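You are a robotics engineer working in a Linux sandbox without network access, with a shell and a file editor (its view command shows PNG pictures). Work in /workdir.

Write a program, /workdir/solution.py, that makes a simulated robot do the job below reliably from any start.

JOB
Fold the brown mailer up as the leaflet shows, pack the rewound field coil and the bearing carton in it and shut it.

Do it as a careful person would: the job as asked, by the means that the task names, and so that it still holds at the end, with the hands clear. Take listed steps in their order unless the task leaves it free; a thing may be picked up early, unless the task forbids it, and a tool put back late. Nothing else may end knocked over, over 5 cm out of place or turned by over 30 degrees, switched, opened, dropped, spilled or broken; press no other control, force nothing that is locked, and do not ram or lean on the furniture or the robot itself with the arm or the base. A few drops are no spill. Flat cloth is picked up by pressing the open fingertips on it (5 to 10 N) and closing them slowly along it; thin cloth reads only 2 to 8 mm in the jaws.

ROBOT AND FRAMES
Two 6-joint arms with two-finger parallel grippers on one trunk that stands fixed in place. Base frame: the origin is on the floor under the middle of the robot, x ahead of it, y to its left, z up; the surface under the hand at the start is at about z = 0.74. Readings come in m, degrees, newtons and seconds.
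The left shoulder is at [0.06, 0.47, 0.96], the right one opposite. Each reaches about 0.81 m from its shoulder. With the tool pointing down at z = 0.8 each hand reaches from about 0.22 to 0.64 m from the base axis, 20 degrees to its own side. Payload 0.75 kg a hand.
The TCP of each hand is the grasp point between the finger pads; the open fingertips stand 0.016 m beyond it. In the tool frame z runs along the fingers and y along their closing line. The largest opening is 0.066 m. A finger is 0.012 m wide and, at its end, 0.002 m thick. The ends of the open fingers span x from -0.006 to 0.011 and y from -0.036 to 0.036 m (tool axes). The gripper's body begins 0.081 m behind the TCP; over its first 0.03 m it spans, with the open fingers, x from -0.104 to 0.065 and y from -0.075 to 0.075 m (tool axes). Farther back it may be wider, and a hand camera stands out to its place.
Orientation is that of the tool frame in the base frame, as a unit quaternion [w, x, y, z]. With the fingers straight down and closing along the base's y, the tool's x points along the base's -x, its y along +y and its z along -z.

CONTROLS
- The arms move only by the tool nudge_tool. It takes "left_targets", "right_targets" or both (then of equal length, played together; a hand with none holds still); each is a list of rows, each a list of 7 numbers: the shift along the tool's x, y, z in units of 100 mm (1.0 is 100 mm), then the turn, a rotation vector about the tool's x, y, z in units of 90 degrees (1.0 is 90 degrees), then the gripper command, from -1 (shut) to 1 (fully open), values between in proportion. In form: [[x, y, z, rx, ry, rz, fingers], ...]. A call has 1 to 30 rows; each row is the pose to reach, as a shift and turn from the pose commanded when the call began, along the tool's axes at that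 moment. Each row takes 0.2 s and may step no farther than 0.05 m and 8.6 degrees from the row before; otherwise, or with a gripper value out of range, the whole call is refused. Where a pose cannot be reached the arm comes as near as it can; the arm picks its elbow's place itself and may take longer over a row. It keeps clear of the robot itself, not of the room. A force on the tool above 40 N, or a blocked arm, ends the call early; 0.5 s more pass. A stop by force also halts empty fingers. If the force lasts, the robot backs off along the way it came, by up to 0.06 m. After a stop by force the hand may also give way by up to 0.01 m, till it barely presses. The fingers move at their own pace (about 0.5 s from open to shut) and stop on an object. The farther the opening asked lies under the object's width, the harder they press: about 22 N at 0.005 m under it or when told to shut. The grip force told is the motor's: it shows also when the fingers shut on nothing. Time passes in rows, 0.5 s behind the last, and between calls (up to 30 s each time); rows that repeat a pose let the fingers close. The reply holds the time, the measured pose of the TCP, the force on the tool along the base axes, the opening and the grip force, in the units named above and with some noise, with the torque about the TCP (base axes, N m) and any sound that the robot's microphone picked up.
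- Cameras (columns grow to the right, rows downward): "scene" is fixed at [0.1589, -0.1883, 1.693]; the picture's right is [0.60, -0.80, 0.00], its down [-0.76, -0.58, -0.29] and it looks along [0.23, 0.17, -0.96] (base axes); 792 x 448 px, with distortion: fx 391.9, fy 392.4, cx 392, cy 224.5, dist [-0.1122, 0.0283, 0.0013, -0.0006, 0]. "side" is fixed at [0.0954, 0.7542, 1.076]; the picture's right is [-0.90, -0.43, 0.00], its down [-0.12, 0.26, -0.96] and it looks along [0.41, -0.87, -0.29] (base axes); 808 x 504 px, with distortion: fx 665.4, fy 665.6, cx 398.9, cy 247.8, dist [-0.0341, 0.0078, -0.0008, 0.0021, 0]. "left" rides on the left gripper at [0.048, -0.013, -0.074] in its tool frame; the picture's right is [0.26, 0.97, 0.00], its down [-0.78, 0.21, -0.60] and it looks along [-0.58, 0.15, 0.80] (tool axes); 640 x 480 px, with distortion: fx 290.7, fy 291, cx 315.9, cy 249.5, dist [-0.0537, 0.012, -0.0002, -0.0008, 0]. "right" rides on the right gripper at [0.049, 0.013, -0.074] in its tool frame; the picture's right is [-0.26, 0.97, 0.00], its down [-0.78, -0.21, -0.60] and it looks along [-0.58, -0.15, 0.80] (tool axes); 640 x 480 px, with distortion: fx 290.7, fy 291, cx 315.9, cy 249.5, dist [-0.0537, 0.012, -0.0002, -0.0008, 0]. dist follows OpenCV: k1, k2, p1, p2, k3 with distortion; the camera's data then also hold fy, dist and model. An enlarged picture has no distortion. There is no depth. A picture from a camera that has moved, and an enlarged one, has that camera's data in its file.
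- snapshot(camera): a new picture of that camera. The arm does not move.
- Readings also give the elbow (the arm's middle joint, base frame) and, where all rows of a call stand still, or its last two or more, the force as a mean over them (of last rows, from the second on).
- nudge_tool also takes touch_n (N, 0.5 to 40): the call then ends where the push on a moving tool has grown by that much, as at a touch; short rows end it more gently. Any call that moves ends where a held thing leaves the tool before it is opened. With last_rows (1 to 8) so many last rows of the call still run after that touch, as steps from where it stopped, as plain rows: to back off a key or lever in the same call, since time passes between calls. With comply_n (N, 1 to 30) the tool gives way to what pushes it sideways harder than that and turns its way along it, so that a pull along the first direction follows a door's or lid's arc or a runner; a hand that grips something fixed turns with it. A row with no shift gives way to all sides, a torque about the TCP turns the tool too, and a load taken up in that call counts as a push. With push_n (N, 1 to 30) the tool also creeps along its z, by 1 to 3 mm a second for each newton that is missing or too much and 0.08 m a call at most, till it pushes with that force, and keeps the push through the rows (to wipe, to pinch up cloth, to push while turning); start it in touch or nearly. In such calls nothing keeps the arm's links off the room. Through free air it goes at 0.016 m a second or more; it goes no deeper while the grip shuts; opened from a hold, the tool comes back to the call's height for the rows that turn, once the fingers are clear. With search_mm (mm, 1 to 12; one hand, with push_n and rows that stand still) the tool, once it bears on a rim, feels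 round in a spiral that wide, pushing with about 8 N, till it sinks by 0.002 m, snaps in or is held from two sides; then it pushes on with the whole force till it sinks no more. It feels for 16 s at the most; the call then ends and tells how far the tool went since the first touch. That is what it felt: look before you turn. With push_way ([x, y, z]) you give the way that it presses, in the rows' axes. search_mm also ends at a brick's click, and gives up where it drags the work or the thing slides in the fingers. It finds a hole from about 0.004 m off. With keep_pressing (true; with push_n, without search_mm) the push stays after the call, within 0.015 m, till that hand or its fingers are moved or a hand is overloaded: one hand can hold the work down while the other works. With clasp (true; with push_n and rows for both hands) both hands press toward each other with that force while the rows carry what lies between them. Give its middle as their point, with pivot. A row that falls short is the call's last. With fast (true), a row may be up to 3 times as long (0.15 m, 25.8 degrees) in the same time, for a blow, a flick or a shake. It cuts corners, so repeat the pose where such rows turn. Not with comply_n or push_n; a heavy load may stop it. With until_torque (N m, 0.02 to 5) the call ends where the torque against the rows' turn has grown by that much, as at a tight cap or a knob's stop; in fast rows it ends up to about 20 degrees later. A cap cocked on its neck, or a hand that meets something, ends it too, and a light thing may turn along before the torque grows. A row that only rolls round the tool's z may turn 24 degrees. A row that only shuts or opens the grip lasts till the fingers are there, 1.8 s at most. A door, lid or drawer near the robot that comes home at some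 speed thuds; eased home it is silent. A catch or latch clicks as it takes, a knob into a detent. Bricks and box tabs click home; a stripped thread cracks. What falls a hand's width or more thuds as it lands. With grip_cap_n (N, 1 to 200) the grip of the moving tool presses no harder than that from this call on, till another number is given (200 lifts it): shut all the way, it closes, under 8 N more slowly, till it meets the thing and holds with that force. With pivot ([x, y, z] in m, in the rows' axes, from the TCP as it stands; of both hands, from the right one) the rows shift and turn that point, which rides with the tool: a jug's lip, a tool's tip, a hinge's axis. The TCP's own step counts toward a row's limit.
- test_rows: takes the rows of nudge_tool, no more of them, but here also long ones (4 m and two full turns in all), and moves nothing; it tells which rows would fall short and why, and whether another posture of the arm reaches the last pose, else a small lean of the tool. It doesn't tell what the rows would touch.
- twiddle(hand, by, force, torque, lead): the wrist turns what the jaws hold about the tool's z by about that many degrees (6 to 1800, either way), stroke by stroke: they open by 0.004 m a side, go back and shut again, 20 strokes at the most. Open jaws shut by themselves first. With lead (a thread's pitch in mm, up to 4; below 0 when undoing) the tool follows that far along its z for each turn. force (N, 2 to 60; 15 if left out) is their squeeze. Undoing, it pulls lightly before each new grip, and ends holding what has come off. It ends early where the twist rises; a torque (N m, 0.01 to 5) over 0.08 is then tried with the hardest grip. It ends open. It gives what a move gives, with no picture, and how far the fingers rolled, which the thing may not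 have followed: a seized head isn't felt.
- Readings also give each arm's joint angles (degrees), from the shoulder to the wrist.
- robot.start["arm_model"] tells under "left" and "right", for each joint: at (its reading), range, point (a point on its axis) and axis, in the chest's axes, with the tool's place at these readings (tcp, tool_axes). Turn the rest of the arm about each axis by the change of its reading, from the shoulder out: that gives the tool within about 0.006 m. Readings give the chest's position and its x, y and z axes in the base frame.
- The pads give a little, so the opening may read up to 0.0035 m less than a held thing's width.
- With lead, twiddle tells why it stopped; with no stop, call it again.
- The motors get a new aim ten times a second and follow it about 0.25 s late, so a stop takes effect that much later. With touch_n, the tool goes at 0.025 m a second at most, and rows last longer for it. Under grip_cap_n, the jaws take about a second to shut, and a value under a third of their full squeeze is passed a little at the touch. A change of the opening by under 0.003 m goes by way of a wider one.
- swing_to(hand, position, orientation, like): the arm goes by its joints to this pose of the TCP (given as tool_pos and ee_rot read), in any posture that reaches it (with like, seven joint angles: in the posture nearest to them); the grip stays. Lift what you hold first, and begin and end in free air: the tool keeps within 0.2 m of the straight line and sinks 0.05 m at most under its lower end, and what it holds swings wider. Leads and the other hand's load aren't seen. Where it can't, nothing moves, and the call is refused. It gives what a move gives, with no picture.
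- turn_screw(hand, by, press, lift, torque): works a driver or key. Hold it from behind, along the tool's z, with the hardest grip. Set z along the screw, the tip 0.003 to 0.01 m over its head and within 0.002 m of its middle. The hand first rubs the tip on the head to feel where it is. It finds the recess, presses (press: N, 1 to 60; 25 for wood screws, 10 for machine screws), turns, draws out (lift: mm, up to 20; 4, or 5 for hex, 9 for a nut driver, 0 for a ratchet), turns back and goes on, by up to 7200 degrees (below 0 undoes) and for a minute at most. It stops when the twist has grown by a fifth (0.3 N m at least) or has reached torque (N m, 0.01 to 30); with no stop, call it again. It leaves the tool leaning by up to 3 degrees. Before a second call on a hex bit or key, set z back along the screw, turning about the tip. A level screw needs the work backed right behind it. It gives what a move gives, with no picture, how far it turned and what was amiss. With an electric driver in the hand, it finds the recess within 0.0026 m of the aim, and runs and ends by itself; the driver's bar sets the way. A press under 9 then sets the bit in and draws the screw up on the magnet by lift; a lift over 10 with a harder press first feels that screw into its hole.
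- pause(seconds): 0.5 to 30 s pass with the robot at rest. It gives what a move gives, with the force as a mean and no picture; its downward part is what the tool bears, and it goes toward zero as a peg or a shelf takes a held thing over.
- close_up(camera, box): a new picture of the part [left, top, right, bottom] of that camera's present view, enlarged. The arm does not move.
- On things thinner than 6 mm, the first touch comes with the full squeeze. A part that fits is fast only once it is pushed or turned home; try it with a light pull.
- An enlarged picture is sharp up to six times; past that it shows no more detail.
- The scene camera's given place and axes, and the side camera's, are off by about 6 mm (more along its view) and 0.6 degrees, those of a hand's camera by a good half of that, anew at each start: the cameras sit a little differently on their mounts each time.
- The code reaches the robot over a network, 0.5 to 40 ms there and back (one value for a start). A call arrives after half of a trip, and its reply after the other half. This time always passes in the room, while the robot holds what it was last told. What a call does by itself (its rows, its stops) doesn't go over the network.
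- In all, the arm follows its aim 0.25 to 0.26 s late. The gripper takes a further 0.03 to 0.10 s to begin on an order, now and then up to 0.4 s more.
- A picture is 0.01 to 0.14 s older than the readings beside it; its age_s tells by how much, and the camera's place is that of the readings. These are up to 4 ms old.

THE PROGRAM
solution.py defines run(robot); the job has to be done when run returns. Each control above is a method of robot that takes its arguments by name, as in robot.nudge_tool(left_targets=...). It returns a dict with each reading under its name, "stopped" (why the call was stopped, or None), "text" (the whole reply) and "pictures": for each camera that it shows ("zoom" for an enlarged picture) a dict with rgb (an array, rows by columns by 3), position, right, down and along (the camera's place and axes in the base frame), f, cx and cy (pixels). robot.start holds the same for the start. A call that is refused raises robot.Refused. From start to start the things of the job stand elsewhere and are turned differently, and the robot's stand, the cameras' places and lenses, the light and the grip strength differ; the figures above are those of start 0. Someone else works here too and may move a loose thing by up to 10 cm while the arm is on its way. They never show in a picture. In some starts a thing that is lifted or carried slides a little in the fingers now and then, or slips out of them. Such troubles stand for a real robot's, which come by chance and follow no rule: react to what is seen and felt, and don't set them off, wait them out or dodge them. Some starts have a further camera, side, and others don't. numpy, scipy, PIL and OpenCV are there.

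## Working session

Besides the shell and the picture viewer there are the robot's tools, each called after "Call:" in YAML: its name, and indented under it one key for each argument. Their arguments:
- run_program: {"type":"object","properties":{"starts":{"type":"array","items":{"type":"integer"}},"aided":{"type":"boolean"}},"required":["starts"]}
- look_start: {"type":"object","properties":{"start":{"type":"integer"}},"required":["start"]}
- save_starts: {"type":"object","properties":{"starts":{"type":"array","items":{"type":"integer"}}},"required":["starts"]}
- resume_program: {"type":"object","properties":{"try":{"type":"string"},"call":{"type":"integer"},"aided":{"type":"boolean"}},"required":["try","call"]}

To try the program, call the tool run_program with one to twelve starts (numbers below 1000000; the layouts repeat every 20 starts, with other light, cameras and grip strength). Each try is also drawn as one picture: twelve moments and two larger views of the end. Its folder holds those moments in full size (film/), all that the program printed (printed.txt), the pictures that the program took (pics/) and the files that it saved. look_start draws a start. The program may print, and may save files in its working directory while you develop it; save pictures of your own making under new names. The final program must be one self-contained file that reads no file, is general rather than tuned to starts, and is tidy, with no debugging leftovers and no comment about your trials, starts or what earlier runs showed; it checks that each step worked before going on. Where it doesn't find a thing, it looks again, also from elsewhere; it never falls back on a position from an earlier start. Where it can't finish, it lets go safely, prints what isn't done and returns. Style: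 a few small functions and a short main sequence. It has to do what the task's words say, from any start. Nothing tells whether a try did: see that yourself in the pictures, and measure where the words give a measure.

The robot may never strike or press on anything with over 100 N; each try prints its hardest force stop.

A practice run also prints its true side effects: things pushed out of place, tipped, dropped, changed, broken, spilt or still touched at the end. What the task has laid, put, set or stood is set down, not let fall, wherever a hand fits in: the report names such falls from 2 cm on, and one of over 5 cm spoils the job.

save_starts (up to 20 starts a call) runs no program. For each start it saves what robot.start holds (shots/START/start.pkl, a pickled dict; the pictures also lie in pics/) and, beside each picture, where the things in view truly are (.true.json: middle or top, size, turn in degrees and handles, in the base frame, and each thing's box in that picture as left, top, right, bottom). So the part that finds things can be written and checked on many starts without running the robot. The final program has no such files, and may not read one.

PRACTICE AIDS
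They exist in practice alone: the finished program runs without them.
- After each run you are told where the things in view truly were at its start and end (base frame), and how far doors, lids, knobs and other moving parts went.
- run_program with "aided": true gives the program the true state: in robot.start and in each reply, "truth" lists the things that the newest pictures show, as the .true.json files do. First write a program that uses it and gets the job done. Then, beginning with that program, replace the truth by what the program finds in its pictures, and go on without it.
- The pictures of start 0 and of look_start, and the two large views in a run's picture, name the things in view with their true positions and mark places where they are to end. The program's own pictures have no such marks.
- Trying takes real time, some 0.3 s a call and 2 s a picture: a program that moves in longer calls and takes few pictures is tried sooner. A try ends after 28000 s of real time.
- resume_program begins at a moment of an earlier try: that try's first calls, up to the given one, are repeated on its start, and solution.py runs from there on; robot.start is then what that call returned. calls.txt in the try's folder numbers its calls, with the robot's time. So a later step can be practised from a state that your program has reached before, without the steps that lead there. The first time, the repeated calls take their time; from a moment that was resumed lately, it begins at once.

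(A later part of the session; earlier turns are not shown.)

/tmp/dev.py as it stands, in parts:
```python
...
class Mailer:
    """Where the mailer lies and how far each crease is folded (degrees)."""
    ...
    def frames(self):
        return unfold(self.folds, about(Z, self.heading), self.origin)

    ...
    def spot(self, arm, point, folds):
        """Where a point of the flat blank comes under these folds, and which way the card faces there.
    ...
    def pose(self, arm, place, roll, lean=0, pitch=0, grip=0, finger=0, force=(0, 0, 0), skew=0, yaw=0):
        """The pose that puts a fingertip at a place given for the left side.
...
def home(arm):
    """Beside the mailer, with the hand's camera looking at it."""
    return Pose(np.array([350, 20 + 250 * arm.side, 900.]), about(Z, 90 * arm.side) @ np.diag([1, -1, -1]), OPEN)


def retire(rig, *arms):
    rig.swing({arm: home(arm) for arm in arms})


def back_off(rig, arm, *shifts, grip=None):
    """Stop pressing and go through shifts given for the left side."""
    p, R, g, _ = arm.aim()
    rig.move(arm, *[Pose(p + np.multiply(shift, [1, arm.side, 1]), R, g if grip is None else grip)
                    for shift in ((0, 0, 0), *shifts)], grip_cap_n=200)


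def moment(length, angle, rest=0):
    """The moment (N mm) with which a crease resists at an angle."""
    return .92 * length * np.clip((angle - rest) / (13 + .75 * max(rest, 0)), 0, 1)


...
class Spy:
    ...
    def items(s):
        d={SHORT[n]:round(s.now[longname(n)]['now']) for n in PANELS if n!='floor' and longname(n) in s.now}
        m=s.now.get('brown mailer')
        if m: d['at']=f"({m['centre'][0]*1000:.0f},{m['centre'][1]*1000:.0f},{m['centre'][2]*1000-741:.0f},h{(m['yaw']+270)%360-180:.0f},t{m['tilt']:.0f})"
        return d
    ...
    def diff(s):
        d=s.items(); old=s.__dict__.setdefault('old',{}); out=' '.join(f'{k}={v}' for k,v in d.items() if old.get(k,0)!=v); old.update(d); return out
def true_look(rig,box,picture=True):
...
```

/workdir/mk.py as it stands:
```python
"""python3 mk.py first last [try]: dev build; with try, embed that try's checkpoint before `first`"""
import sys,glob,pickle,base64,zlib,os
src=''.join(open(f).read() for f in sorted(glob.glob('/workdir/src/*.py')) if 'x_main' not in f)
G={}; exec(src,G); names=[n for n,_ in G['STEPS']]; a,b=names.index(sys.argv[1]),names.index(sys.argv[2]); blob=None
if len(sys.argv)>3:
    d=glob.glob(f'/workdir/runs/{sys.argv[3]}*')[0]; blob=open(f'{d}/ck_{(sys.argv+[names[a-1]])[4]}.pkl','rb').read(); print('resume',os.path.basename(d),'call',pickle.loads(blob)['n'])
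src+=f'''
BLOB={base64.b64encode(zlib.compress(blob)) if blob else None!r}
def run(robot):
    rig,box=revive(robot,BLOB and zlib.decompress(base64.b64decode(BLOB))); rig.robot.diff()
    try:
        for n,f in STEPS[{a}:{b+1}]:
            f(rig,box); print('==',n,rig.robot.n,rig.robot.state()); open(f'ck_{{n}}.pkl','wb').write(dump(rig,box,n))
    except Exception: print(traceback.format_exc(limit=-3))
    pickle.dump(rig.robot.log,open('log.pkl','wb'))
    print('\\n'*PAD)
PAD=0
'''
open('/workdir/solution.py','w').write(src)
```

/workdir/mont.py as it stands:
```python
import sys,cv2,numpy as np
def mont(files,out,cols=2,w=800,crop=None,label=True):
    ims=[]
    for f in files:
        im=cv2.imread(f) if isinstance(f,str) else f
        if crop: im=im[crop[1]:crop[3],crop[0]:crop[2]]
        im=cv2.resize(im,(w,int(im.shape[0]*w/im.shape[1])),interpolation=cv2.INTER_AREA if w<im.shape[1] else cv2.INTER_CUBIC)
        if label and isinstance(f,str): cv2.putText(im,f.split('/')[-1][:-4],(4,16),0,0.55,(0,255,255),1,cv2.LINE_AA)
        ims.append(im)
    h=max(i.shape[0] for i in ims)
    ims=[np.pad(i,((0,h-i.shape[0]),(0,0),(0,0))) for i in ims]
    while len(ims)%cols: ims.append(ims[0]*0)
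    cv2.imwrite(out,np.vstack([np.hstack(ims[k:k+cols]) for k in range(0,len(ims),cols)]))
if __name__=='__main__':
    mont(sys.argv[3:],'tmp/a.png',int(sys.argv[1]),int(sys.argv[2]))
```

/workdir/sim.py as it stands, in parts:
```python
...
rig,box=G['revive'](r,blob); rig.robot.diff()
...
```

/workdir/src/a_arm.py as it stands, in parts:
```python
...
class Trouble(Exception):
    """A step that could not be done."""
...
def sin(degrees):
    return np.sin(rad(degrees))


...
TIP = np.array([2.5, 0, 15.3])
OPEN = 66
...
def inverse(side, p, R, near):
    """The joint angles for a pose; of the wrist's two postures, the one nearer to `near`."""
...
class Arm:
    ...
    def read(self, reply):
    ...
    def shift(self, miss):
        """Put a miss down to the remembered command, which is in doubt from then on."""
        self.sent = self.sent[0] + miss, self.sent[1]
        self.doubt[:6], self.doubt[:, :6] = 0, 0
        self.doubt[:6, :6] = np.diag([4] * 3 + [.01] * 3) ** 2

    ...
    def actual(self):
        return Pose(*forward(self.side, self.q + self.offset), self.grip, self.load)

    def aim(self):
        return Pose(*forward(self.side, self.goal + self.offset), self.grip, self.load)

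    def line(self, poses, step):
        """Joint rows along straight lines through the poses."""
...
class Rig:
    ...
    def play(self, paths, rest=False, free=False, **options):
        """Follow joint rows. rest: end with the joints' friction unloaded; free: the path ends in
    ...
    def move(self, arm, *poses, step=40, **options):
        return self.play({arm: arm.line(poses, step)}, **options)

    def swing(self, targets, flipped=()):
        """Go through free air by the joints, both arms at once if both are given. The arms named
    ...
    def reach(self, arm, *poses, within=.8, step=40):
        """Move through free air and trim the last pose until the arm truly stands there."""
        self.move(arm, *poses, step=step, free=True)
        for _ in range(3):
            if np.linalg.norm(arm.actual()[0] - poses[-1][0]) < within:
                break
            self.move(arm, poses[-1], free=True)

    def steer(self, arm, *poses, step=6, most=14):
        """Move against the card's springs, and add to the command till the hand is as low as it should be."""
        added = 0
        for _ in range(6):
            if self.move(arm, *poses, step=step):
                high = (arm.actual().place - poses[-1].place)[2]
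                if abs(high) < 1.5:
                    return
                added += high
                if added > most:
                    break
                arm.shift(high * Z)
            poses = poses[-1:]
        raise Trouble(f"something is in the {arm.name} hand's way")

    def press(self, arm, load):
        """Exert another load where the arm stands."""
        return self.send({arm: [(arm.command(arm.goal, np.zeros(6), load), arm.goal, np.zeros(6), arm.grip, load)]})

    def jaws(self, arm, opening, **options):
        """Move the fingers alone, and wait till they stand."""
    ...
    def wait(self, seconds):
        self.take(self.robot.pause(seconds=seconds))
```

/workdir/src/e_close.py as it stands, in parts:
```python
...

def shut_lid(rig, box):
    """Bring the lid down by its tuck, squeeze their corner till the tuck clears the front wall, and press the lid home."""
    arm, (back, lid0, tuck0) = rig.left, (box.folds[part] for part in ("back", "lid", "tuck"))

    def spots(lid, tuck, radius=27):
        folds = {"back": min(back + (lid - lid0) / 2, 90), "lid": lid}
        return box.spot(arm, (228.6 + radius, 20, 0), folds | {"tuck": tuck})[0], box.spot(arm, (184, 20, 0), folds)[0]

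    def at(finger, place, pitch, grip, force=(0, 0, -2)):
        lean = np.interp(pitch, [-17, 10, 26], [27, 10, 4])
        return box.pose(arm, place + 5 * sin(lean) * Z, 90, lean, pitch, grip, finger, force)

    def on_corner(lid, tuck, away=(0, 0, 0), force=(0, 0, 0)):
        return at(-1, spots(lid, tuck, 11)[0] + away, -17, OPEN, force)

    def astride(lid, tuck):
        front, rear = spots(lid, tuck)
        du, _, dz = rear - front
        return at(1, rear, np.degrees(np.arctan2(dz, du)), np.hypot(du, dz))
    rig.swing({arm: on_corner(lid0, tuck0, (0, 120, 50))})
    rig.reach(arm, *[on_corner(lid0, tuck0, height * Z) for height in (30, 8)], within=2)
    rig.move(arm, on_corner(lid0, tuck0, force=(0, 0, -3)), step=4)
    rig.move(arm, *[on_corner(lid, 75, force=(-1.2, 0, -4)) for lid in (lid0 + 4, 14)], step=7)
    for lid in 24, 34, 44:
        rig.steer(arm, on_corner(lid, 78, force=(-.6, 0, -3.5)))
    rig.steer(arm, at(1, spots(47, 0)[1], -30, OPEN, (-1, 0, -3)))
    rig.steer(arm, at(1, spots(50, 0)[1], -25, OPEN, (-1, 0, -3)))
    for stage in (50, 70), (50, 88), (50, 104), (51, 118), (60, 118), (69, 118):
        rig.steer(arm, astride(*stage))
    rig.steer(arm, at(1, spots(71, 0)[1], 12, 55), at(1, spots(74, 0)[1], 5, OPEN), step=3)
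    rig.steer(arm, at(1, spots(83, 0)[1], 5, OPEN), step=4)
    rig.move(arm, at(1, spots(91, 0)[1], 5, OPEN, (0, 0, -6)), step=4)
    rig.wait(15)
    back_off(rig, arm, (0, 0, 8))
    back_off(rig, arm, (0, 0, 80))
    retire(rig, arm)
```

```bash
cd /workdir; 
python3 - <<'E'
s=open('src/e_close.py').read()
s=s[:s.index('def shut_lid')]+'''def shut_lid(rig, box):
    """Bring the lid down by its tuck, squeeze their corner till the tuck clears the front wall, and press the lid home."""
    arm, (back, lid0, tuck0) = rig.left, (box.folds[part] for part in ("back", "lid", "tuck"))
    radius = 25

    def spots(lid, tuck):
        folds = {"back": min(back + (lid - lid0) / 2, 90), "lid": lid}
        return box.spot(arm, (228.6 + radius, 20, 0), folds | {"tuck": tuck})[0], box.spot(arm, (188, 20, 0), folds)[0]

    def at(finger, lid, tuck, pitch, grip, away=(0, 0, 0), push=1):
        place, lean = spots(lid, tuck)[finger > 0], np.interp(pitch, [-17, 10, 26], [27, 10, 4])
        force = -Z * push * moment(230, lid, lid0) / max(56.5 - place[0], 40)
        return box.pose(arm, place + 5 * sin(lean) * Z + away, 90, lean, pitch, grip, finger, force)

    def astride(lid, tuck):
        du, _, dz = np.diff(spots(lid, tuck), axis=0)[0]
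        return at(-1, lid, tuck, np.degrees(np.arctan2(dz, du)), np.hypot(du, dz))
    def where():
        F = box.frames()["tuck"]; p, R = arm.actual()[:2]
        true_look(rig, box, False); F = box.frames(); out = []
        for name, f in ("tuck", -1), ("lid", 1):
            out.append(F[name][0].T @ (p + R @ (TIP + Y * f * arm.opening / 2) - F[name][1]) - [228.6, 0, 0])
        print('   fingers', np.round(out, 1).tolist()); return out[0][0]
    rig.swing({arm: at(-1, lid0, tuck0, -17, 56, (0, 120, 50))})
    rig.reach(arm, *[at(-1, lid0, tuck0, -17, 56, height * Z) for height in (30, 8)], within=2)
    for stage in (lid0 + 2, tuck0 + 10), (lid0 + 6, 85), (12, 92), (22, 93):
        rig.move(arm, at(-1, *stage, -17, 56), step=7); where()
    rig.steer(arm, at(-1, 34, 93, -17, 56))
    radius = where()
    for stage in (40, 100), (45, 109), (50, 117), (60, 117), (69, 117):
        rig.steer(arm, astride(*stage)); where()
    rig.steer(arm, at(1, 71, 0, 17, 55), at(1, 74, 0, 8, OPEN), step=3); where()
    rig.steer(arm, at(1, 83, 0, 5, OPEN), step=4); where()
    rig.move(arm, at(1, 92, 0, 5, OPEN, push=2.5), step=5); where()
    rig.wait(15)
    back_off(rig, arm, (0, 0, 8))
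    back_off(rig, arm, (0, 0, 80))
    retire(rig, arm)
    rig.wait(20)
'''
open('src/e_close.py','w').write(s)
E
python3 sim.py lid lid klid=2.5 tag='"b"' frm='"a"' views='((90,5),)' film=3 span=.36 2>&1 | tail -50| cut -c1-200; python3 mk.py lid lid 040 wingL
```

```text
93 t178 L6 tip(77,141,234.3) e(0.4,0.7,-0.0) op56.0 | B=85
94 t180 L6 tip(75,18,202.3) e(-1.9,-2.3,10.0) op56.0 | 
95 t181 L2 tip(77,20,190.8) e(0.2,0.3,-1.5) op56.0 | 
96 t182 L3 tip(67,20,178.2) e(0.9,0.5,-1.9) op56.1 | B=86 T=72
   fingers [[28.5, 20.2, -2.3], [-2.4, 20.5, -26.7]]
97 t183 L3 tip(49,20,166.5) e(-0.1,0.4,-2.1) op56.2 | B=91 L=2 T=91
   fingers [[27.6, 20.2, -2.0], [-16.9, 20.5, -23.4]]
98 t184 L3 tip(37,20,158.6) e(1.4,0.5,-2.2) op56.1 | L=9 T=98
   fingers [[27.1, 20.2, -1.7], [-26.1, 20.5, -21.1]]
99 t185 L3 tip(22,21,150.1) e(3.4,0.8,-0.5) op56.1 | L=17 lo=89
   fingers [[26.9, 20.3, -1.5], [-33.9, 20.9, -16.9]]
100 t187 L4 tip(4,21,135.1) e(2.5,0.8,-0.2) op56.1 | L=30
   fingers [[26.6, 20.3, -1.1], [-43.1, 21.0, -9.0]]
101 t188 L3 tip(-6,21,127.2) e(2.7,0.9,1.7) op47.1 | L=36 T=102 lo=90
102 t188 L1 tip(-7,21,127.1) e(2.7,1.5,1.6) op47.1 | at=(362,33,0,h-6,t0)
103 t189 L1 tip(-7,21,127.0) e(2.5,1.2,1.5) op47.2 | at=(362,32,0,h-6,t0)
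104 t190 L1 tip(-7,20,126.8) e(2.3,0.3,1.4) op47.2 | lo=89 at=(362,31,0,h-6,t0)
   fingers [[26.9, 20.1, -0.8], [-40.1, 20.5, -1.6]]
105 t191 L2 tip(-11,20,118.9) e(0.9,0.3,1.0) op43.8 | L=42 T=110
   fingers [[26.9, 20.0, -0.5], [-40.5, 20.2, -1.2]]
106 t192 L2 tip(-15,20,110.8) e(0.2,-0.0,0.1) op40.5 | L=48 T=117 lw=94
   fingers [[27.0, 20.0, -0.3], [-40.8, 19.8, -0.8]]
107 t193 L3 tip(-22,19,96.4) e(-0.4,-0.6,-0.7) op40.6 | L=59 lo=90 at=(362,31,0,h-5,t0)
   fingers [[27.5, 19.9, -0.3], [-41.2, 19.2, -0.4]]
108 t194 L3 tip(-26,19,83.8) e(-0.3,-1.1,-0.6) op40.7 | L=68 at=(363,31,0,h-4,t0)
   fingers [[27.8, 19.9, -0.3], [-41.2, 18.7, -0.2]]
109 t195 L5 tip(-36,17,81.3) e(5.6,-3.2,-0.0) op66.1 | L=71 T=99 lo=89 at=(366,29,0,h-5,t0)
   fingers [[25.2, 17.8, -18.4], [-43.1, 18.0, -0.8]]
110 t196 L3 tip(-42,18,71.9) e(2.1,-2.2,-0.7) op65.9 | L=82 T=95 at=(366,29,0,h-6,t0)
   fingers [[10.4, 17.3, -20.3], [-43.4, 18.0, -1.0]]
111 t198 L3 tip(-43,18,61.5) e(2.0,-1.9,-0.4) op66.0 | L=91 T=88 at=(366,29,0,h-7,t0)
   fingers [[2.5, 17.3, -20.7], [-43.6, 18.0, -0.9]]
112 t213 | ri=91 at=(366,28,0,h-7,t0)
113 t214 L2 tip(-43,18,64.8) e(1.8,-1.2,-5.1) op66.1 | L=88 T=90 at=(365,29,0,h-7,t0)
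114 t215 L3 tip(-45,21,141.3) e(0.4,0.8,-8.5) op66.0 | B=89 L=53 T=63 at=(361,32,0,h-7,t0)
115 t216 L7 tip(-45,241,138.6) e(-0.2,0.4,-6.1) op66.0 | L=52
116 t236 | B=87
== lid 60s q4>40 F=85 B=87 L=52 T=63 lfe=90 lbe=90 lw=94 lo=89 lt=89 li=90 rfe=90 rbe=90 rw=95 ro=90 rt=89 ri=91 at=(361,32,0,h-7,t0) 
    L-f-1 / tuck 5.3; L-f1 / lid 16.0 
    near: 
resume 040_start0 call 350
```

Call:
resume_program:
  try: "040_start0"
  call: 350
  aided: true

```text
start 0: the program ran to its end; ended at 673 s after 18 calls; force stops 0; side effects: pk mailer front is still touched; pk mailer lid is still touched; pk mailer flap is still touched; picture: runs/044_start0/film.png
truly, at the start (base frame, m): brown mailer middle [0.349, 0.038, 0.741], turned -70.0 degrees; rewound field coil middle [0.471, -0.202, 0.748], turned -18.0 degrees; brown mailer inside top [0.353, 0.039, 0.743], turned -70.0 degrees; bearing carton middle [0.356, -0.248, 0.748], turned -115.0 degrees; brown mailer right inner wall middle [0.417, -0.144, 0.741], turned to 0.0 degrees (shut 90.0, open 0.0); brown mailer right wall top middle [0.405, -0.112, 0.741], turned to 0.0 degrees (shut 90.0, open 0.0); brown mailer right front ear middle [0.308, -0.1, 0.741], turned to -0.0 degrees (shut 90.0, open 0.0); brown mailer right outer wall middle [0.393, -0.08, 0.741], turned to -0.0 degrees (shut 90.0, open 0.0); brown mailer left outer wall middle [0.306, 0.155, 0.741], turned to -0.0 degrees (shut 90.0, open 0.0); brown mailer left back ear middle [0.391, 0.176, 0.741], turned to 0.0 degrees (shut 90.0, open 0.0); brown mailer left wall top middle [0.294, 0.188, 0.741], turned to 0.0 degrees (shut 90.0, open 0.0); brown mailer back wall middle [0.432, 0.068, 0.741], turned to -0.0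 degrees (shut 90.0, open 0.0); brown mailer left front ear middle [0.228, 0.115, 0.741], turned to -0.0 degrees (shut 90.0, open 0.0); brown mailer front wall middle [0.267, 0.007, 0.741], turned to 0.0 degrees (shut 90.0, open 0.0); brown mailer left inner wall middle [0.282, 0.22, 0.741], turned to 0.0 degrees (shut 90.0, open 0.0); brown mailer right back ear middle [0.47, -0.04, 0.741], turned to 0.0 degrees (shut 90.0, open 0.0)
truly, at the end (base frame, m): brown mailer middle [0.247, 0.024, 0.741], turned -83.0 degrees; rewound field coil middle [0.263, 0.061, 0.751], turned 4.0 degrees; brown mailer inside top [0.251, 0.024, 0.743], turned -83.0 degrees; bearing carton middle [0.266, -0.003, 0.751], turned 7.0 degrees; brown mailer lid middle [0.269, 0.027, 0.849], turned to 35.2 degrees (shut 90.0, open 0.0); brown mailer left lid wing middle [0.24, 0.105, 0.835], turned to 90.8 degrees (shut 90.0, open 0.0); brown mailer tuck flap middle [0.21, 0.019, 0.884], turned to 71.1 degrees (shut 90.0, open 0.0); brown mailer left wall top middle [0.235, 0.113, 0.805], turned to 82.7 degrees (shut 90.0, open 0.0); brown mailer back wall middle [0.302, 0.031, 0.773], turned to 91.2 degrees (shut 90.0, open 0.0); brown mailer front wall middle [0.189, 0.016, 0.773], turned to 86.4 degrees (shut 90.0, open 0.0); brown mailer left inner wall middle [0.236, 0.11, 0.774], turned to 96.6 degrees (shut 90.0, open 0.0); brown mailer left outer wall middle [0.235, 0.117, 0.773], turned to 89.6 degrees (shut 90.0, open 0.0); brown mailer right lid wing middle [0.261, -0.056, 0.835], turned to 93.1 degrees (shut 90.0, open 0.0); brown mailer left front ear middle [0.202, 0.109, 0.773], turned to 89.5 degrees (shut 90.0, open 0.0); brown mailer right wall top middle [0.258, -0.066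, 0.805], turned to 88.8 degrees (shut 90.0, open 0.0); brown mailer right inner wall middle [0.258, -0.062, 0.774], turned to 90.5 degrees (shut 90.0, open 0.0)
truly, parts that move: brown mailer right inner wall turns from 90 (shut) to 0 (open) degrees: 0 at the start, 0 to 90.5 on the way, 90.5 at the end; brown mailer right wall top turns from 90 (shut) to 0 (open) degrees: 0 at the start, 0 to 89 on the way, 88.8 at the end; brown mailer right front ear turns from 90 (shut) to 0 (open) degrees: -0 at the start, -0 to 89.5 on the way, 89.5 at the end; brown mailer right outer wall turns from 90 (shut) to 0 (open) degrees: -0 at the start, -0 to 89.5 on the way, 89.5 at the end; brown mailer left outer wall turns from 90 (shut) to 0 (open) degrees: -0 at the start, -0 to 89.6 on the way, 89.6 at the end; brown mailer left back ear turns from 90 (shut) to 0 (open) degrees: 0 at the start, 0 to 89.5 on the way, 89.5 at the end; brown mailer left wall top turns from 90 (shut) to 0 (open) degrees: 0 at the start, 0 to 82.9 on the way, 82.7 at the end; brown mailer back wall turns from 90 (shut) to 0 (open) degrees: -0 at the start, -0 to 91.2 on the way, 91.2 at the end
r': 90}
   fingers [[18.3, 22.4, -4.7], [-4.6, 22.5, -37.9]]
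356 t655 L3 tip(51,23,169.1) e(2.1,2.5,0.4) op56.3 | L=9 T=85
inferred {'right outer': 90}
   fingers [[16.1, 22.6, -4.1], [-16.6, 22.8, -34.1]]
357 t656 L3 tip(36,24,157.6) e(0.1,3.6,-2.8) op56.3 | L=11 T=103
inferred {'right outer': 90}
   fingers [[27.9, 24.1, -3.4], [-26.1, 23.9, -20.9]]
358 t658 L3 tip(23,26,143.6) e(3.6,5.4,-6.7) op56.0 | L=8 T=112
inferred {'right outer': 90}
   fingers [[50.3, 25.9, -2.9], [-37.3, 25.8, -1.6]]
359 t660 L4 tip(11,27,135.4) e(8.8,6.3,0.4) op56.3 | B=91 L=17 T=111 li=97
inferred {'right outer': 90}
   fingers [[45.5, 26.5, -2.6], [-43.3, 26.6, -1.7]]
360 t662 L5 tip(-9,24,117.9) e(6.2,3.6,0.6) op57.0 | L=24 T=119 at=(340,39,0,h3,t0)
inferred {'right outer': 90}
   fingers [[58.4, 24.5, 1.3], [-48.6, 24.1, -0.5]]
STOP 361 stopped in row 3 (left hand): the held thing left the tool; the commanded pose is now the measured one []
361 t663 L4 tip(3,23,117.5) e(21.8,4.8,9.3) op54.6 | L=18 T=121 at=(333,38,0,h3,t0)
362 t665 L5 tip(-10,21,117.3) e(6.3,0.7,8.9) op53.8 | L=14 T=104 at=(316,35,0,h5,t0)
STOP 363 stopped in row 1 (left hand): the held thing left the tool; the commanded pose is now the measured one []
363 t666 L1 tip(-15,19,109.1) e(1.9,-0.4,0.6) op53.1 | T=69 at=(309,35,0,h5,t0)
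364 t666 L1 tip(-16,23,108.5) e(0.7,2.7,0.1) op53.1 | at=(308,36,0,h5,t0)
inferred {'right outer': 90}
   fingers [[28.5, 24.7, 72.1], [-57.4, 22.4, 0.2]]
365 t669 L7 tip(-13,20,111.7) e(4.0,-0.0,11.2) op47.7 | L=17 at=(279,31,0,h7,t0)
366 t670 L1 tip(-12,19,101.8) e(4.5,-1.1,1.3) op48.1 | L=20
inferred {'right outer': 90}
   fingers [[20.4, 20.3, 75.8], [-59.6, 20.1, -0.7]]
367 t672 L7 tip(-13,20,88.5) e(8.6,-0.2,1.3) op48.1 | L=28 T=76 at=(250,25,0,h9,t0)
inferred {'right outer': 90}
   fingers [[27.8, 21.7, 81.9], [-67.7, 21.3, -0.6]]
STOP 368 None ['left hand out of reach, approached as far as the arm can']
368 t673 L7 tip(10,21,84.5) e(35.3,1.2,10.9) op48.3 | L=35 T=71 at=(247,24,0,h7,t0)
Traceback (most recent call last):
  File "solution.py", line 246, in move
    return self.play({arm: arm.line(poses, step)}, **options)
           ~~~~~~~~~^^^^^^^^^^^^^^^^^^^^^^^^^^^^^^^^^^^^^^^^^
  File "solution.py", line 240, in play
    done = self.send(plans, **options)
  File "solution.py", line 223, in send
    raise Trouble(f"a move fell short: {short[0]}")
<run_path>.Trouble: a move fell short: row 3 (row 3: the arm would meet the robot's body; short by 0.004 m and 1.0 degrees)
```

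```bash
cd /workdir
cat tmp/q.py | head -20; cat > tmp/q2.py <<'E'
import glob,numpy as np
G={}; exec(''.join(open(f).read() for f in sorted(glob.glob('/workdir/src/[ab]*.py'))),G); globals().update(G)
class A: pass
for name,side in ('right',-1),('left',1):
  arm=A(); arm.name=name; arm.side=side
  for x0,y0 in (337,45),(355,30):
    box=Mailer((x0,y0,740),0); box.folds['back']=90
    for L,T in (0,57),(25,80),(54,92),(68,120):
        p,_=box.spot(arm,(260,66,1.5),{'lid':L,'tuck':T})
        P=box.pose(arm,p,180,90,90+L+T,0,skew=20); q=inverse(side,*P[:2],np.eye(6)[4]*-999)
        d=P.place+P.axes@[-104,0,-120]; w=P.place-P.axes[:,2]*200
        print(name,x0,L,T,np.degrees(q).round(),'d405',(d-[0,0,740]).round(),'wrist',(w-[0,0,740]).round())
E
python3 tmp/q2.py
```

```text
import numpy as np
G={}; exec(open('/workdir/src/a_arm.py').read()+open('/workdir/src/b_box.py').read(),G); globals().update({k:v for k,v in G.items() if k[0]!='_'})
class A: side=1
def q(place,roll,lean,pitch,x=335,y=40,skew=0,s=1,yaw=0):
    b=Mailer((x,y,740),0); p=b.pose(A,place,roll,lean,pitch,skew=skew,yaw=yaw); return np.round(np.degrees(inverse(1,*p[:2],np.eye(6)[4]*999*s))).astype(int)
def qq(*a,**k): print(a,k,'L',q(*a,**k),'R',q(*a,y=-40,**k))
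right 337 0 57 [ 45.  23. 121. -37. -48. -37.] d405 [ 244. -112.  270.] wrist [ 303. -222.  232.]
right 337 25 80 [ 53.  37. 128. -17. -80. -99.] d405 [ 176. -112.  117.] wrist [ 244. -222.  136.]
right 337 54 92 [  53.   56.  119.  -25. -102. -142.] d405 [ 206. -112.  -19.] wrist [ 245. -222.   40.]
right 337 68 120 [  45.   65.  105.  -46. -103.  179.] d405 [ 317. -112.  -71.] wrist [ 307. -222.   -1.]
right 355 0 57 [ 42.  23. 121. -42. -50. -35.] d405 [ 262. -127.  270.] wrist [ 321. -237.  232.]
right 355 25 80 [ 49.  37. 128. -22. -81. -98.] d405 [ 194. -127.  117.] wrist [ 262. -237.  136.]
right 355 54 92 [  49.   56.  119.  -29. -102. -142.] d405 [ 224. -127.  -19.] wrist [ 263. -237.   40.]
right 355 68 120 [  41.   65.  104.  -49. -103. -180.] d405 [ 335. -127.  -71.] wrist [ 325. -237.   -1.]
left 337 0 57 [-33.  16. 134.  49. -58.  36.] d405 [244. 202. 270.] wrist [303. 312. 232.]
left 337 25 80 [-41.  34. 141.  30. -91. 102.] d405 [176. 202. 117.] wrist [244. 312. 136.]
left 337 54 92 [ -40.   56.  131.   40. -112.  149.] d405 [206. 202. -19.] wrist [245. 312.  40.]
left 337 68 120 [ -33.   64.  117.   60. -110. -171.] d405 [317. 202. -71.] wrist [307. 312.  -1.]
left 355 0 57 [-33.  19. 129.  49. -56.  34.] d405 [262. 187. 270.] wrist [321. 297. 232.]
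left 355 25 80 [-41.  35. 136.  30. -88. 100.] d405 [194. 187. 117.] wrist [262. 297. 136.]
left 355 54 92 [ -40.   56.  127.   39. -109.  146.] d405 [224. 187. -19.] wrist [263. 297.  40.]
left 355 68 120 [ -33.   64.  112.   59. -108. -175.] d405 [335. 187. -71.] wrist [325. 297.  -1.]
```

```bash
cd /workdir; cat > tmp/q2.py <<'E'
import glob,numpy as np
G={}; exec(''.join(open(f).read() for f in sorted(glob.glob('/workdir/src/[ab]*.py'))),G); globals().update(G)
class A: pass
for name,side in ('right',-1),:
  arm=A(); arm.name=name; arm.side=side
  for roll,skew in (180,-15),(180,-30),(180,-45),(0,15),(0,30),(0,45):
    box=Mailer((345,40,740),0); box.folds['back']=90
    for L,T in (0,57),(10,65),(25,80),(54,92),(68,120):
        p,_=box.spot(arm,(260,66,1.5),{'lid':L,'tuck':T})
        P=box.pose(arm,p,roll,90,90+L+T,0,skew=skew); q=inverse(side,*P[:2],np.eye(6)[4]*-999)
        d=P.place+P.axes@[-104,0,-120]; w=P.place-P.axes[:,2]*200; c=P.place+P.axes@[65,0,-70]
        print(roll,skew,L,T,np.degrees(q).round(),'d405',(d-[0,0,740]).round(),'cube',(c-[0,0,740]).round(),'wrist',(w-[0,0,740]).round())
E
python3 tmp/q2.py
```

```text
180 -15 0 57 [ 33.  43. 100. -69. -84. -23.] d405 [ 318. -184.  228.] cube [444. -92. 146.] wrist [ 420. -235.  162.]
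180 -15 10 65 [ 34.  41. 103. -71. -82. -42.] d405 [ 287. -184.  198.] cube [432. -92. 159.] wrist [ 404. -235.  166.]
180 -15 25 80 [ 37.  38. 109. -73. -75. -73.] d405 [ 260. -184.  138.] cube [405. -92. 177.] wrist [ 377. -235.  169.]
180 -15 54 92 [  42.   38.  118.  -64.  -65. -123.] d405 [ 258. -184.   46.] cube [342. -92. 171.] wrist [ 325. -235.  147.]
180 -15 68 120 [  45.   40.  121.  -48.  -62. -174.] d405 [ 314. -184.    7.] cube [293. -92. 156.] wrist [ 297. -235.  127.]
180 -30 0 57 [ 32.  53.  85. -74. -97. -18.] d405 [ 355. -196.  204.] cube [456. -69. 138.] wrist [ 464. -214.  133.]
180 -30 10 65 [ 33.  49.  88. -82. -93. -34.] d405 [ 328. -196.  186.] cube [446. -69. 155.] wrist [ 454. -214.  153.]
180 -30 25 80 [ 35.  42.  96. -91. -81. -60.] d405 [ 301. -196.  149.] cube [419. -69. 180.] wrist [ 427. -214.  183.]
180 -30 54 92 [  41.   34.  111.  -86.  -57. -103.] d405 [ 282. -196.   82.] cube [350. -69. 183.] wrist [ 355. -214.  190.]
180 -30 68 120 [  48.   31.  121.  -54.  -41. -164.] d405 [ 308. -196.   50.] cube [291. -69. 170.] wrist [ 290. -214.  179.]
180 -45 0 57 [  33.   64.   65.  -76. -109.  -11.] d405 [ 392. -197.  180.] cube [463. -42. 134.] wrist [ 501. -180.  109.]
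180 -45 10 65 [  34.   59.   69.  -88. -105.  -26.] d405 [ 372. -197.  175.] cube [453. -42. 153.] wrist [ 498. -180.  141.]
180 -45 25 80 [  35.   48.   79. -104.  -90.  -49.] d405 [ 345. -197.  161.] cube [426. -42. 182.] wrist [ 470. -180.  194.]
180 -45 54 92 [  42.   34.  100. -110.  -57.  -80.] d405 [ 307. -197.  119.] cube [354. -42. 189.] wrist [ 380. -180.  227.]
180 -45 68 120 [  52.   26.  117.  -78.  -21. -136.] d405 [ 302. -197.   94.] cube [290. -42. 178.] wrist [ 284. -180.  223.]
0 15 0 57 [ 33.  44.  99. -69. -84. 157.] d405 [ 491. -129.  116.] cube [ 343. -125.  212.] wrist [ 424. -233.  159.]
0 15 10 65 [ 34.  41. 102. -72. -82. 139.] d405 [ 485. -129.  144.] cube [ 315. -125.  190.] wrist [ 408. -233.  165.]
0 15 25 80 [ 36.  38. 108. -74. -75. 108.] d405 [ 458. -129.  191.] cube [ 288. -125.  145.] wrist [ 381. -233.  170.]
0 15 54 92 [ 41.  37. 117. -65. -65.  58.] d405 [ 373. -129.  217.] cube [ 274. -125.   71.] wrist [ 328. -233.  151.]
0 15 68 120 [ 45.  39. 122. -48. -62.   7.] d405 [ 286. -129.  211.] cube [ 310. -125.   36.] wrist [ 297. -233.  132.]
0 30 0 57 [ 32.  54.  83. -74. -97. 163.] d405 [509. -90. 104.] cube [ 366. -131.  197.] wrist [ 467. -211.  131.]
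0 30 10 65 [ 33.  50.  86. -82. -93. 147.] d405 [507. -90. 139.] cube [ 341. -131.  183.] wrist [ 458. -211.  152.]
0 30 25 80 [ 35.  42.  94. -91. -81. 121.] d405 [479. -90. 197.] cube [ 314. -131.  152.] wrist [ 431. -211.  184.]
0 30 54 92 [ 41.  34. 110. -87. -57.  78.] d405 [385. -90. 235.] cube [ 289. -131.   93.] wrist [ 357. -211.  194.]
0 30 68 120 [ 48.  31. 121. -54. -40.  17.] d405 [282. -90. 233.] cube [ 306. -131.   63.] wrist [ 289. -211.  183.]
0 45 0 57 [  33.   65.   63.  -75. -109.  170.] d405 [519. -46.  98.] cube [ 389. -131.  182.] wrist [ 504. -176.  107.]
0 45 10 65 [  34.   60.   67.  -88. -105.  155.] d405 [517. -46. 136.] cube [ 368. -131.  176.] wrist [ 501. -176.  140.]
0 45 25 80 [  35.   49.   77. -104.  -91.  132.] d405 [490. -46. 200.] cube [ 341. -131.  159.] wrist [ 474. -176.  195.]
0 45 54 92 [  42.   34.   99. -111.  -58.  101.] d405 [391. -46. 244.] cube [ 305. -131.  116.] wrist [ 382. -176.  230.]
0 45 68 120 [ 53.  26. 116. -80. -21.  47.] d405 [281. -46. 244.] cube [ 302. -131.   90.] wrist [ 283. -176.  227.]
```

```bash
cd /workdir; cp src/e_close.py tmp/e_close_v3.bak
python3 - <<'E'
s=open('src/a_arm.py').read()
a=s.index('    def steer('); b=s.index('    def press(')
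s=s[:a]+'''    def steer(self, paths, step=6, most=14):
        """Move against the card's springs, and add to the commands till the hands are as low as they should be."""
        added = dict.fromkeys(paths, 0)
        for _ in range(5):
            if self.play({arm: arm.line(poses, step) for arm, poses in paths.items()}):
                high = {arm: (arm.actual().place - poses[-1].place)[2] for arm, poses in paths.items()}
                if max(map(abs, high.values())) < 2:
                    return
                for arm in paths:
                    added[arm] += high[arm]
                    arm.shift(high[arm] * Z)
                if max(added.values()) > most:
                    raise Trouble("something is in the hand's way")
            paths = {arm: poses[-1:] for arm, poses in paths.items()}

'''+s[b:]
open('src/a_arm.py','w').write(s)
s=open('src/e_close.py').read()
s=s[:s.index('def shut_lid')]+'''def shut_lid(rig, box):
    """One hand draws the lid down by its tuck, the other takes the lid over; the first then swings the
    tuck in behind the front wall, and the second presses the lid home."""
    left, right, (back, lid0, tuck0) = rig.left, rig.right, (box.folds[part] for part in ("back", "lid", "tuck"))

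    def folds(lid, tuck=0):
        return {"back": min(back + (lid - lid0) / 2, 90), "lid": lid, "tuck": tuck}

    def on_tuck(lid, tuck, grip=0, off=0, aside=0, force=(0, 0, 0), push=0):
        place, inward = box.spot(right, (268, 64 + aside, 1.5 - off), folds(lid, tuck))
        return box.pose(right, place, 180, 90, min(sum(folds(lid, tuck).values()), 262), grip, force=force + push * inward, skew=-25)

    def on_lid(lid, force=(0, 0, -3), away=(0, 0, 0)):
        return box.pose(left, box.spot(left, (195, 15, 0), {"back": 90, "lid": lid})[0] + away, 90, 12, 0, force=force)

    def follow(arm, pose):
        box.origin[:2] += (arm.actual().place - pose.place)[:2]
    rig.swing({right: on_tuck(lid0, tuck0, 36, aside=120)}, [right])
    rig.reach(right, on_tuck(lid0, tuck0, 36, aside=45), on_tuck(lid0, tuck0, 36), within=2.5)
    rig.jaws(right, 0)
    rig.move(right, on_tuck(lid0, tuck0, force=(0, 0, -4)), *[on_tuck(lid, tuck0, force=(-2, 0, -6)) for lid in (lid0 + 6, 15, 25)], step=8)
    rig.steer({right: [on_tuck(lid, tuck0, force=(0, 0, -3)) for lid in (34, 42, 50)]})
    follow(right, right.aim())
    rig.swing({left: on_lid(50, (0, 0, 0), (10, 60, 60))})
    rig.reach(left, on_lid(50, (0, 0, 0), (0, 0, 30)), on_lid(50, (0, 0, 0), (0, 0, 8)), within=2)
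    rig.play({left: left.line([on_lid(50), on_lid(52)], 6), right: right.line([on_tuck(52, tuck0)], 6)})
    rig.jaws(right, 30)
    rig.move(right, on_tuck(52, tuck0, 30, aside=50), on_tuck(52, tuck0, 0, 24, 50), free=True)
    rig.steer({left: [on_lid(52)]})
    follow(left, left.aim())
    rig.move(right, on_tuck(52, tuck0, 0, 24), on_tuck(52, tuck0, 0, 14), free=True)
    for part in (70, 80, 90), (100, 110, 120):
        pushes = [moment(110, tuck, tuck0) / 40 for tuck in part]
        rig.play({right: right.line([on_tuck(52, tuck, 0, 11, push=push) for tuck, push in zip(part, pushes)], 12),
                  left: left.line([on_lid(52, (-push / 3, 0, -3)) for push in pushes], 12)})
    rig.steer({right: [on_tuck(lid, 120, 0, 11, push=2.5) for lid in (57, 61, 65)],
               left: [on_lid(lid, (-.8, 0, -3)) for lid in (57, 61, 65)]}, step=12)
    rig.move(right, on_tuck(65, 120, 0, 22), on_tuck(65, 120, 0, 22, 90))
    rig.steer({left: [on_lid(lid) for lid in (72, 78, 84)]})
    rig.move(left, on_lid(92, (0, 0, -7)), step=4)
    rig.wait(15)
    back_off(rig, left, (0, 0, 8))
    back_off(rig, left, (0, 0, 80))
    retire(rig, left, right)
    rig.wait(20)
'''
open('src/e_close.py','w').write(s)
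E
python3 sim.py lid lid klid=2.5 tag='"b"' frm='"a"' views='((120,20),)' film=3 span=.40 2>&1 | tail -50| cut -c1-200
```

```text
Traceback (most recent call last):
  File "/workdir/sim.py", line 15, in <module>
    t=r.d.time; r.seen={}; r.near={}; r.q4=180; f(rig,box)
                                                ~^^^^^^^^^
  File "/tmp/dev.py", line 876, in <lambda>
    def step(f,*a): return lambda rig,box:(look(rig,box),f(rig,box,*a))
                                                         ~^^^^^^^^^^^^
  File "/tmp/dev.py", line 789, in shut_lid
    rig.steer({right: [on_tuck(lid, 120, 0, 11, push=2.5) for lid in (57, 61, 65)],
    ~~~~~~~~~^^^^^^^^^^^^^^^^^^^^^^^^^^^^^^^^^^^^^^^^^^^^^^^^^^^^^^^^^^^^^^^^^^^^^^
  File "/tmp/dev.py", line 279, in steer
    raise Trouble("something is in the hand's way")
Trouble: something is in the hand's way
93 t182 R24 tip(37,-184,198.2) e(-0.3,0.1,-0.0) op36.0 | B=85
94 t184 R5 tip(37,-64,198.3) e(-0.2,0.1,0.0) op36.0 | 
95 t184 R2 tip(39,-64,199.0) e(0.9,0.2,0.8) op3.4 | L=0 T=55
96 t185 R2 tip(39,-64,199.0) e(0.9,0.2,0.8) op3.4 | 
97 t188 R10 tip(-32,-64,168.2) e(-3.7,0.1,-2.5) op3.5 | B=91 L=24 T=57
98 t191 R12 tip(-60,-64,130.3) e(4.9,0.2,5.0) op3.5 | L=43 T=63
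99 t191 R1 tip(-67,-64,122.6) e(-1.4,0.2,-2.5) op3.6 | L=49 T=58
100 t192 R1 tip(-67,-64,124.1) e(-1.2,0.1,-1.0) op3.5 | L=48 T=57
101 t194 L6 tip(9,74,174.2) e(-0.8,-0.8,0.0) op-1.0 | 
102 t195 L4 tip(-2,14,122.2) e(-1.4,-1.2,0.1) op-1.0 | 
103 t196 L3 tip(-1,14,115.7) e(0.9,-0.6,3.5) op-1.0 R3 tip(-67,-64,121.4) e(0.2,0.1,0.5) op3.4 | L=50
104 t197 R2 tip(-67,-64,120.4) e(0.7,0.2,-0.4) op30.0 | L=49 T=56
105 t198 R4 tip(-73,-114,141.7) e(1.3,0.2,-2.1) op-1.0 | 
106 t199 L1 tip(-1,14,116.0) e(1.2,-0.6,3.9) op-1.0 | 
107 t200 L1 tip(-1,14,114.3) e(1.3,-0.9,2.1) op-1.0 | L=50
108 t200 L1 tip(-2,14,112.0) e(-0.3,-1.0,-0.2) op-1.0 | L=52
109 t202 R4 tip(-73,-64,134.0) e(-1.7,-0.3,-0.2) op-1.0 | L=53 lo=89
110 t204 L7 tip(-4,14,108.6) e(-1.4,-0.8,-3.6) op-1.0 R7 tip(-66,-65,106.0) e(-3.1,-1.3,-1.3) op-1.1 | L=55 T=76 at=(362,31,0,h-6,t0)
111 t205 L6 tip(2,18,109.0) e(3.9,3.2,-3.2) op-1.1 R6 tip(-44,-65,95.7) e(2.0,-0.5,1.5) op-1.1 | T=99 at=(369,35,0,h-2,t0)
112 t206 L3 tip(2,17,102.5) e(13.3,2.4,4.7) op-1.1 R3 tip(-45,-64,85.9) e(5.0,-0.4,14.9) op-1.3 | B=87 L=64 T=95 at=(369,35,0,h-3,t0)
{'right-finger1 / tuck': np.float64(16.505795771951043), 'right-finger-1 / tuck': np.float64(16.71702110003862), 'left-finger-1 / lid': np.float64(14.966911510492983)}
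```

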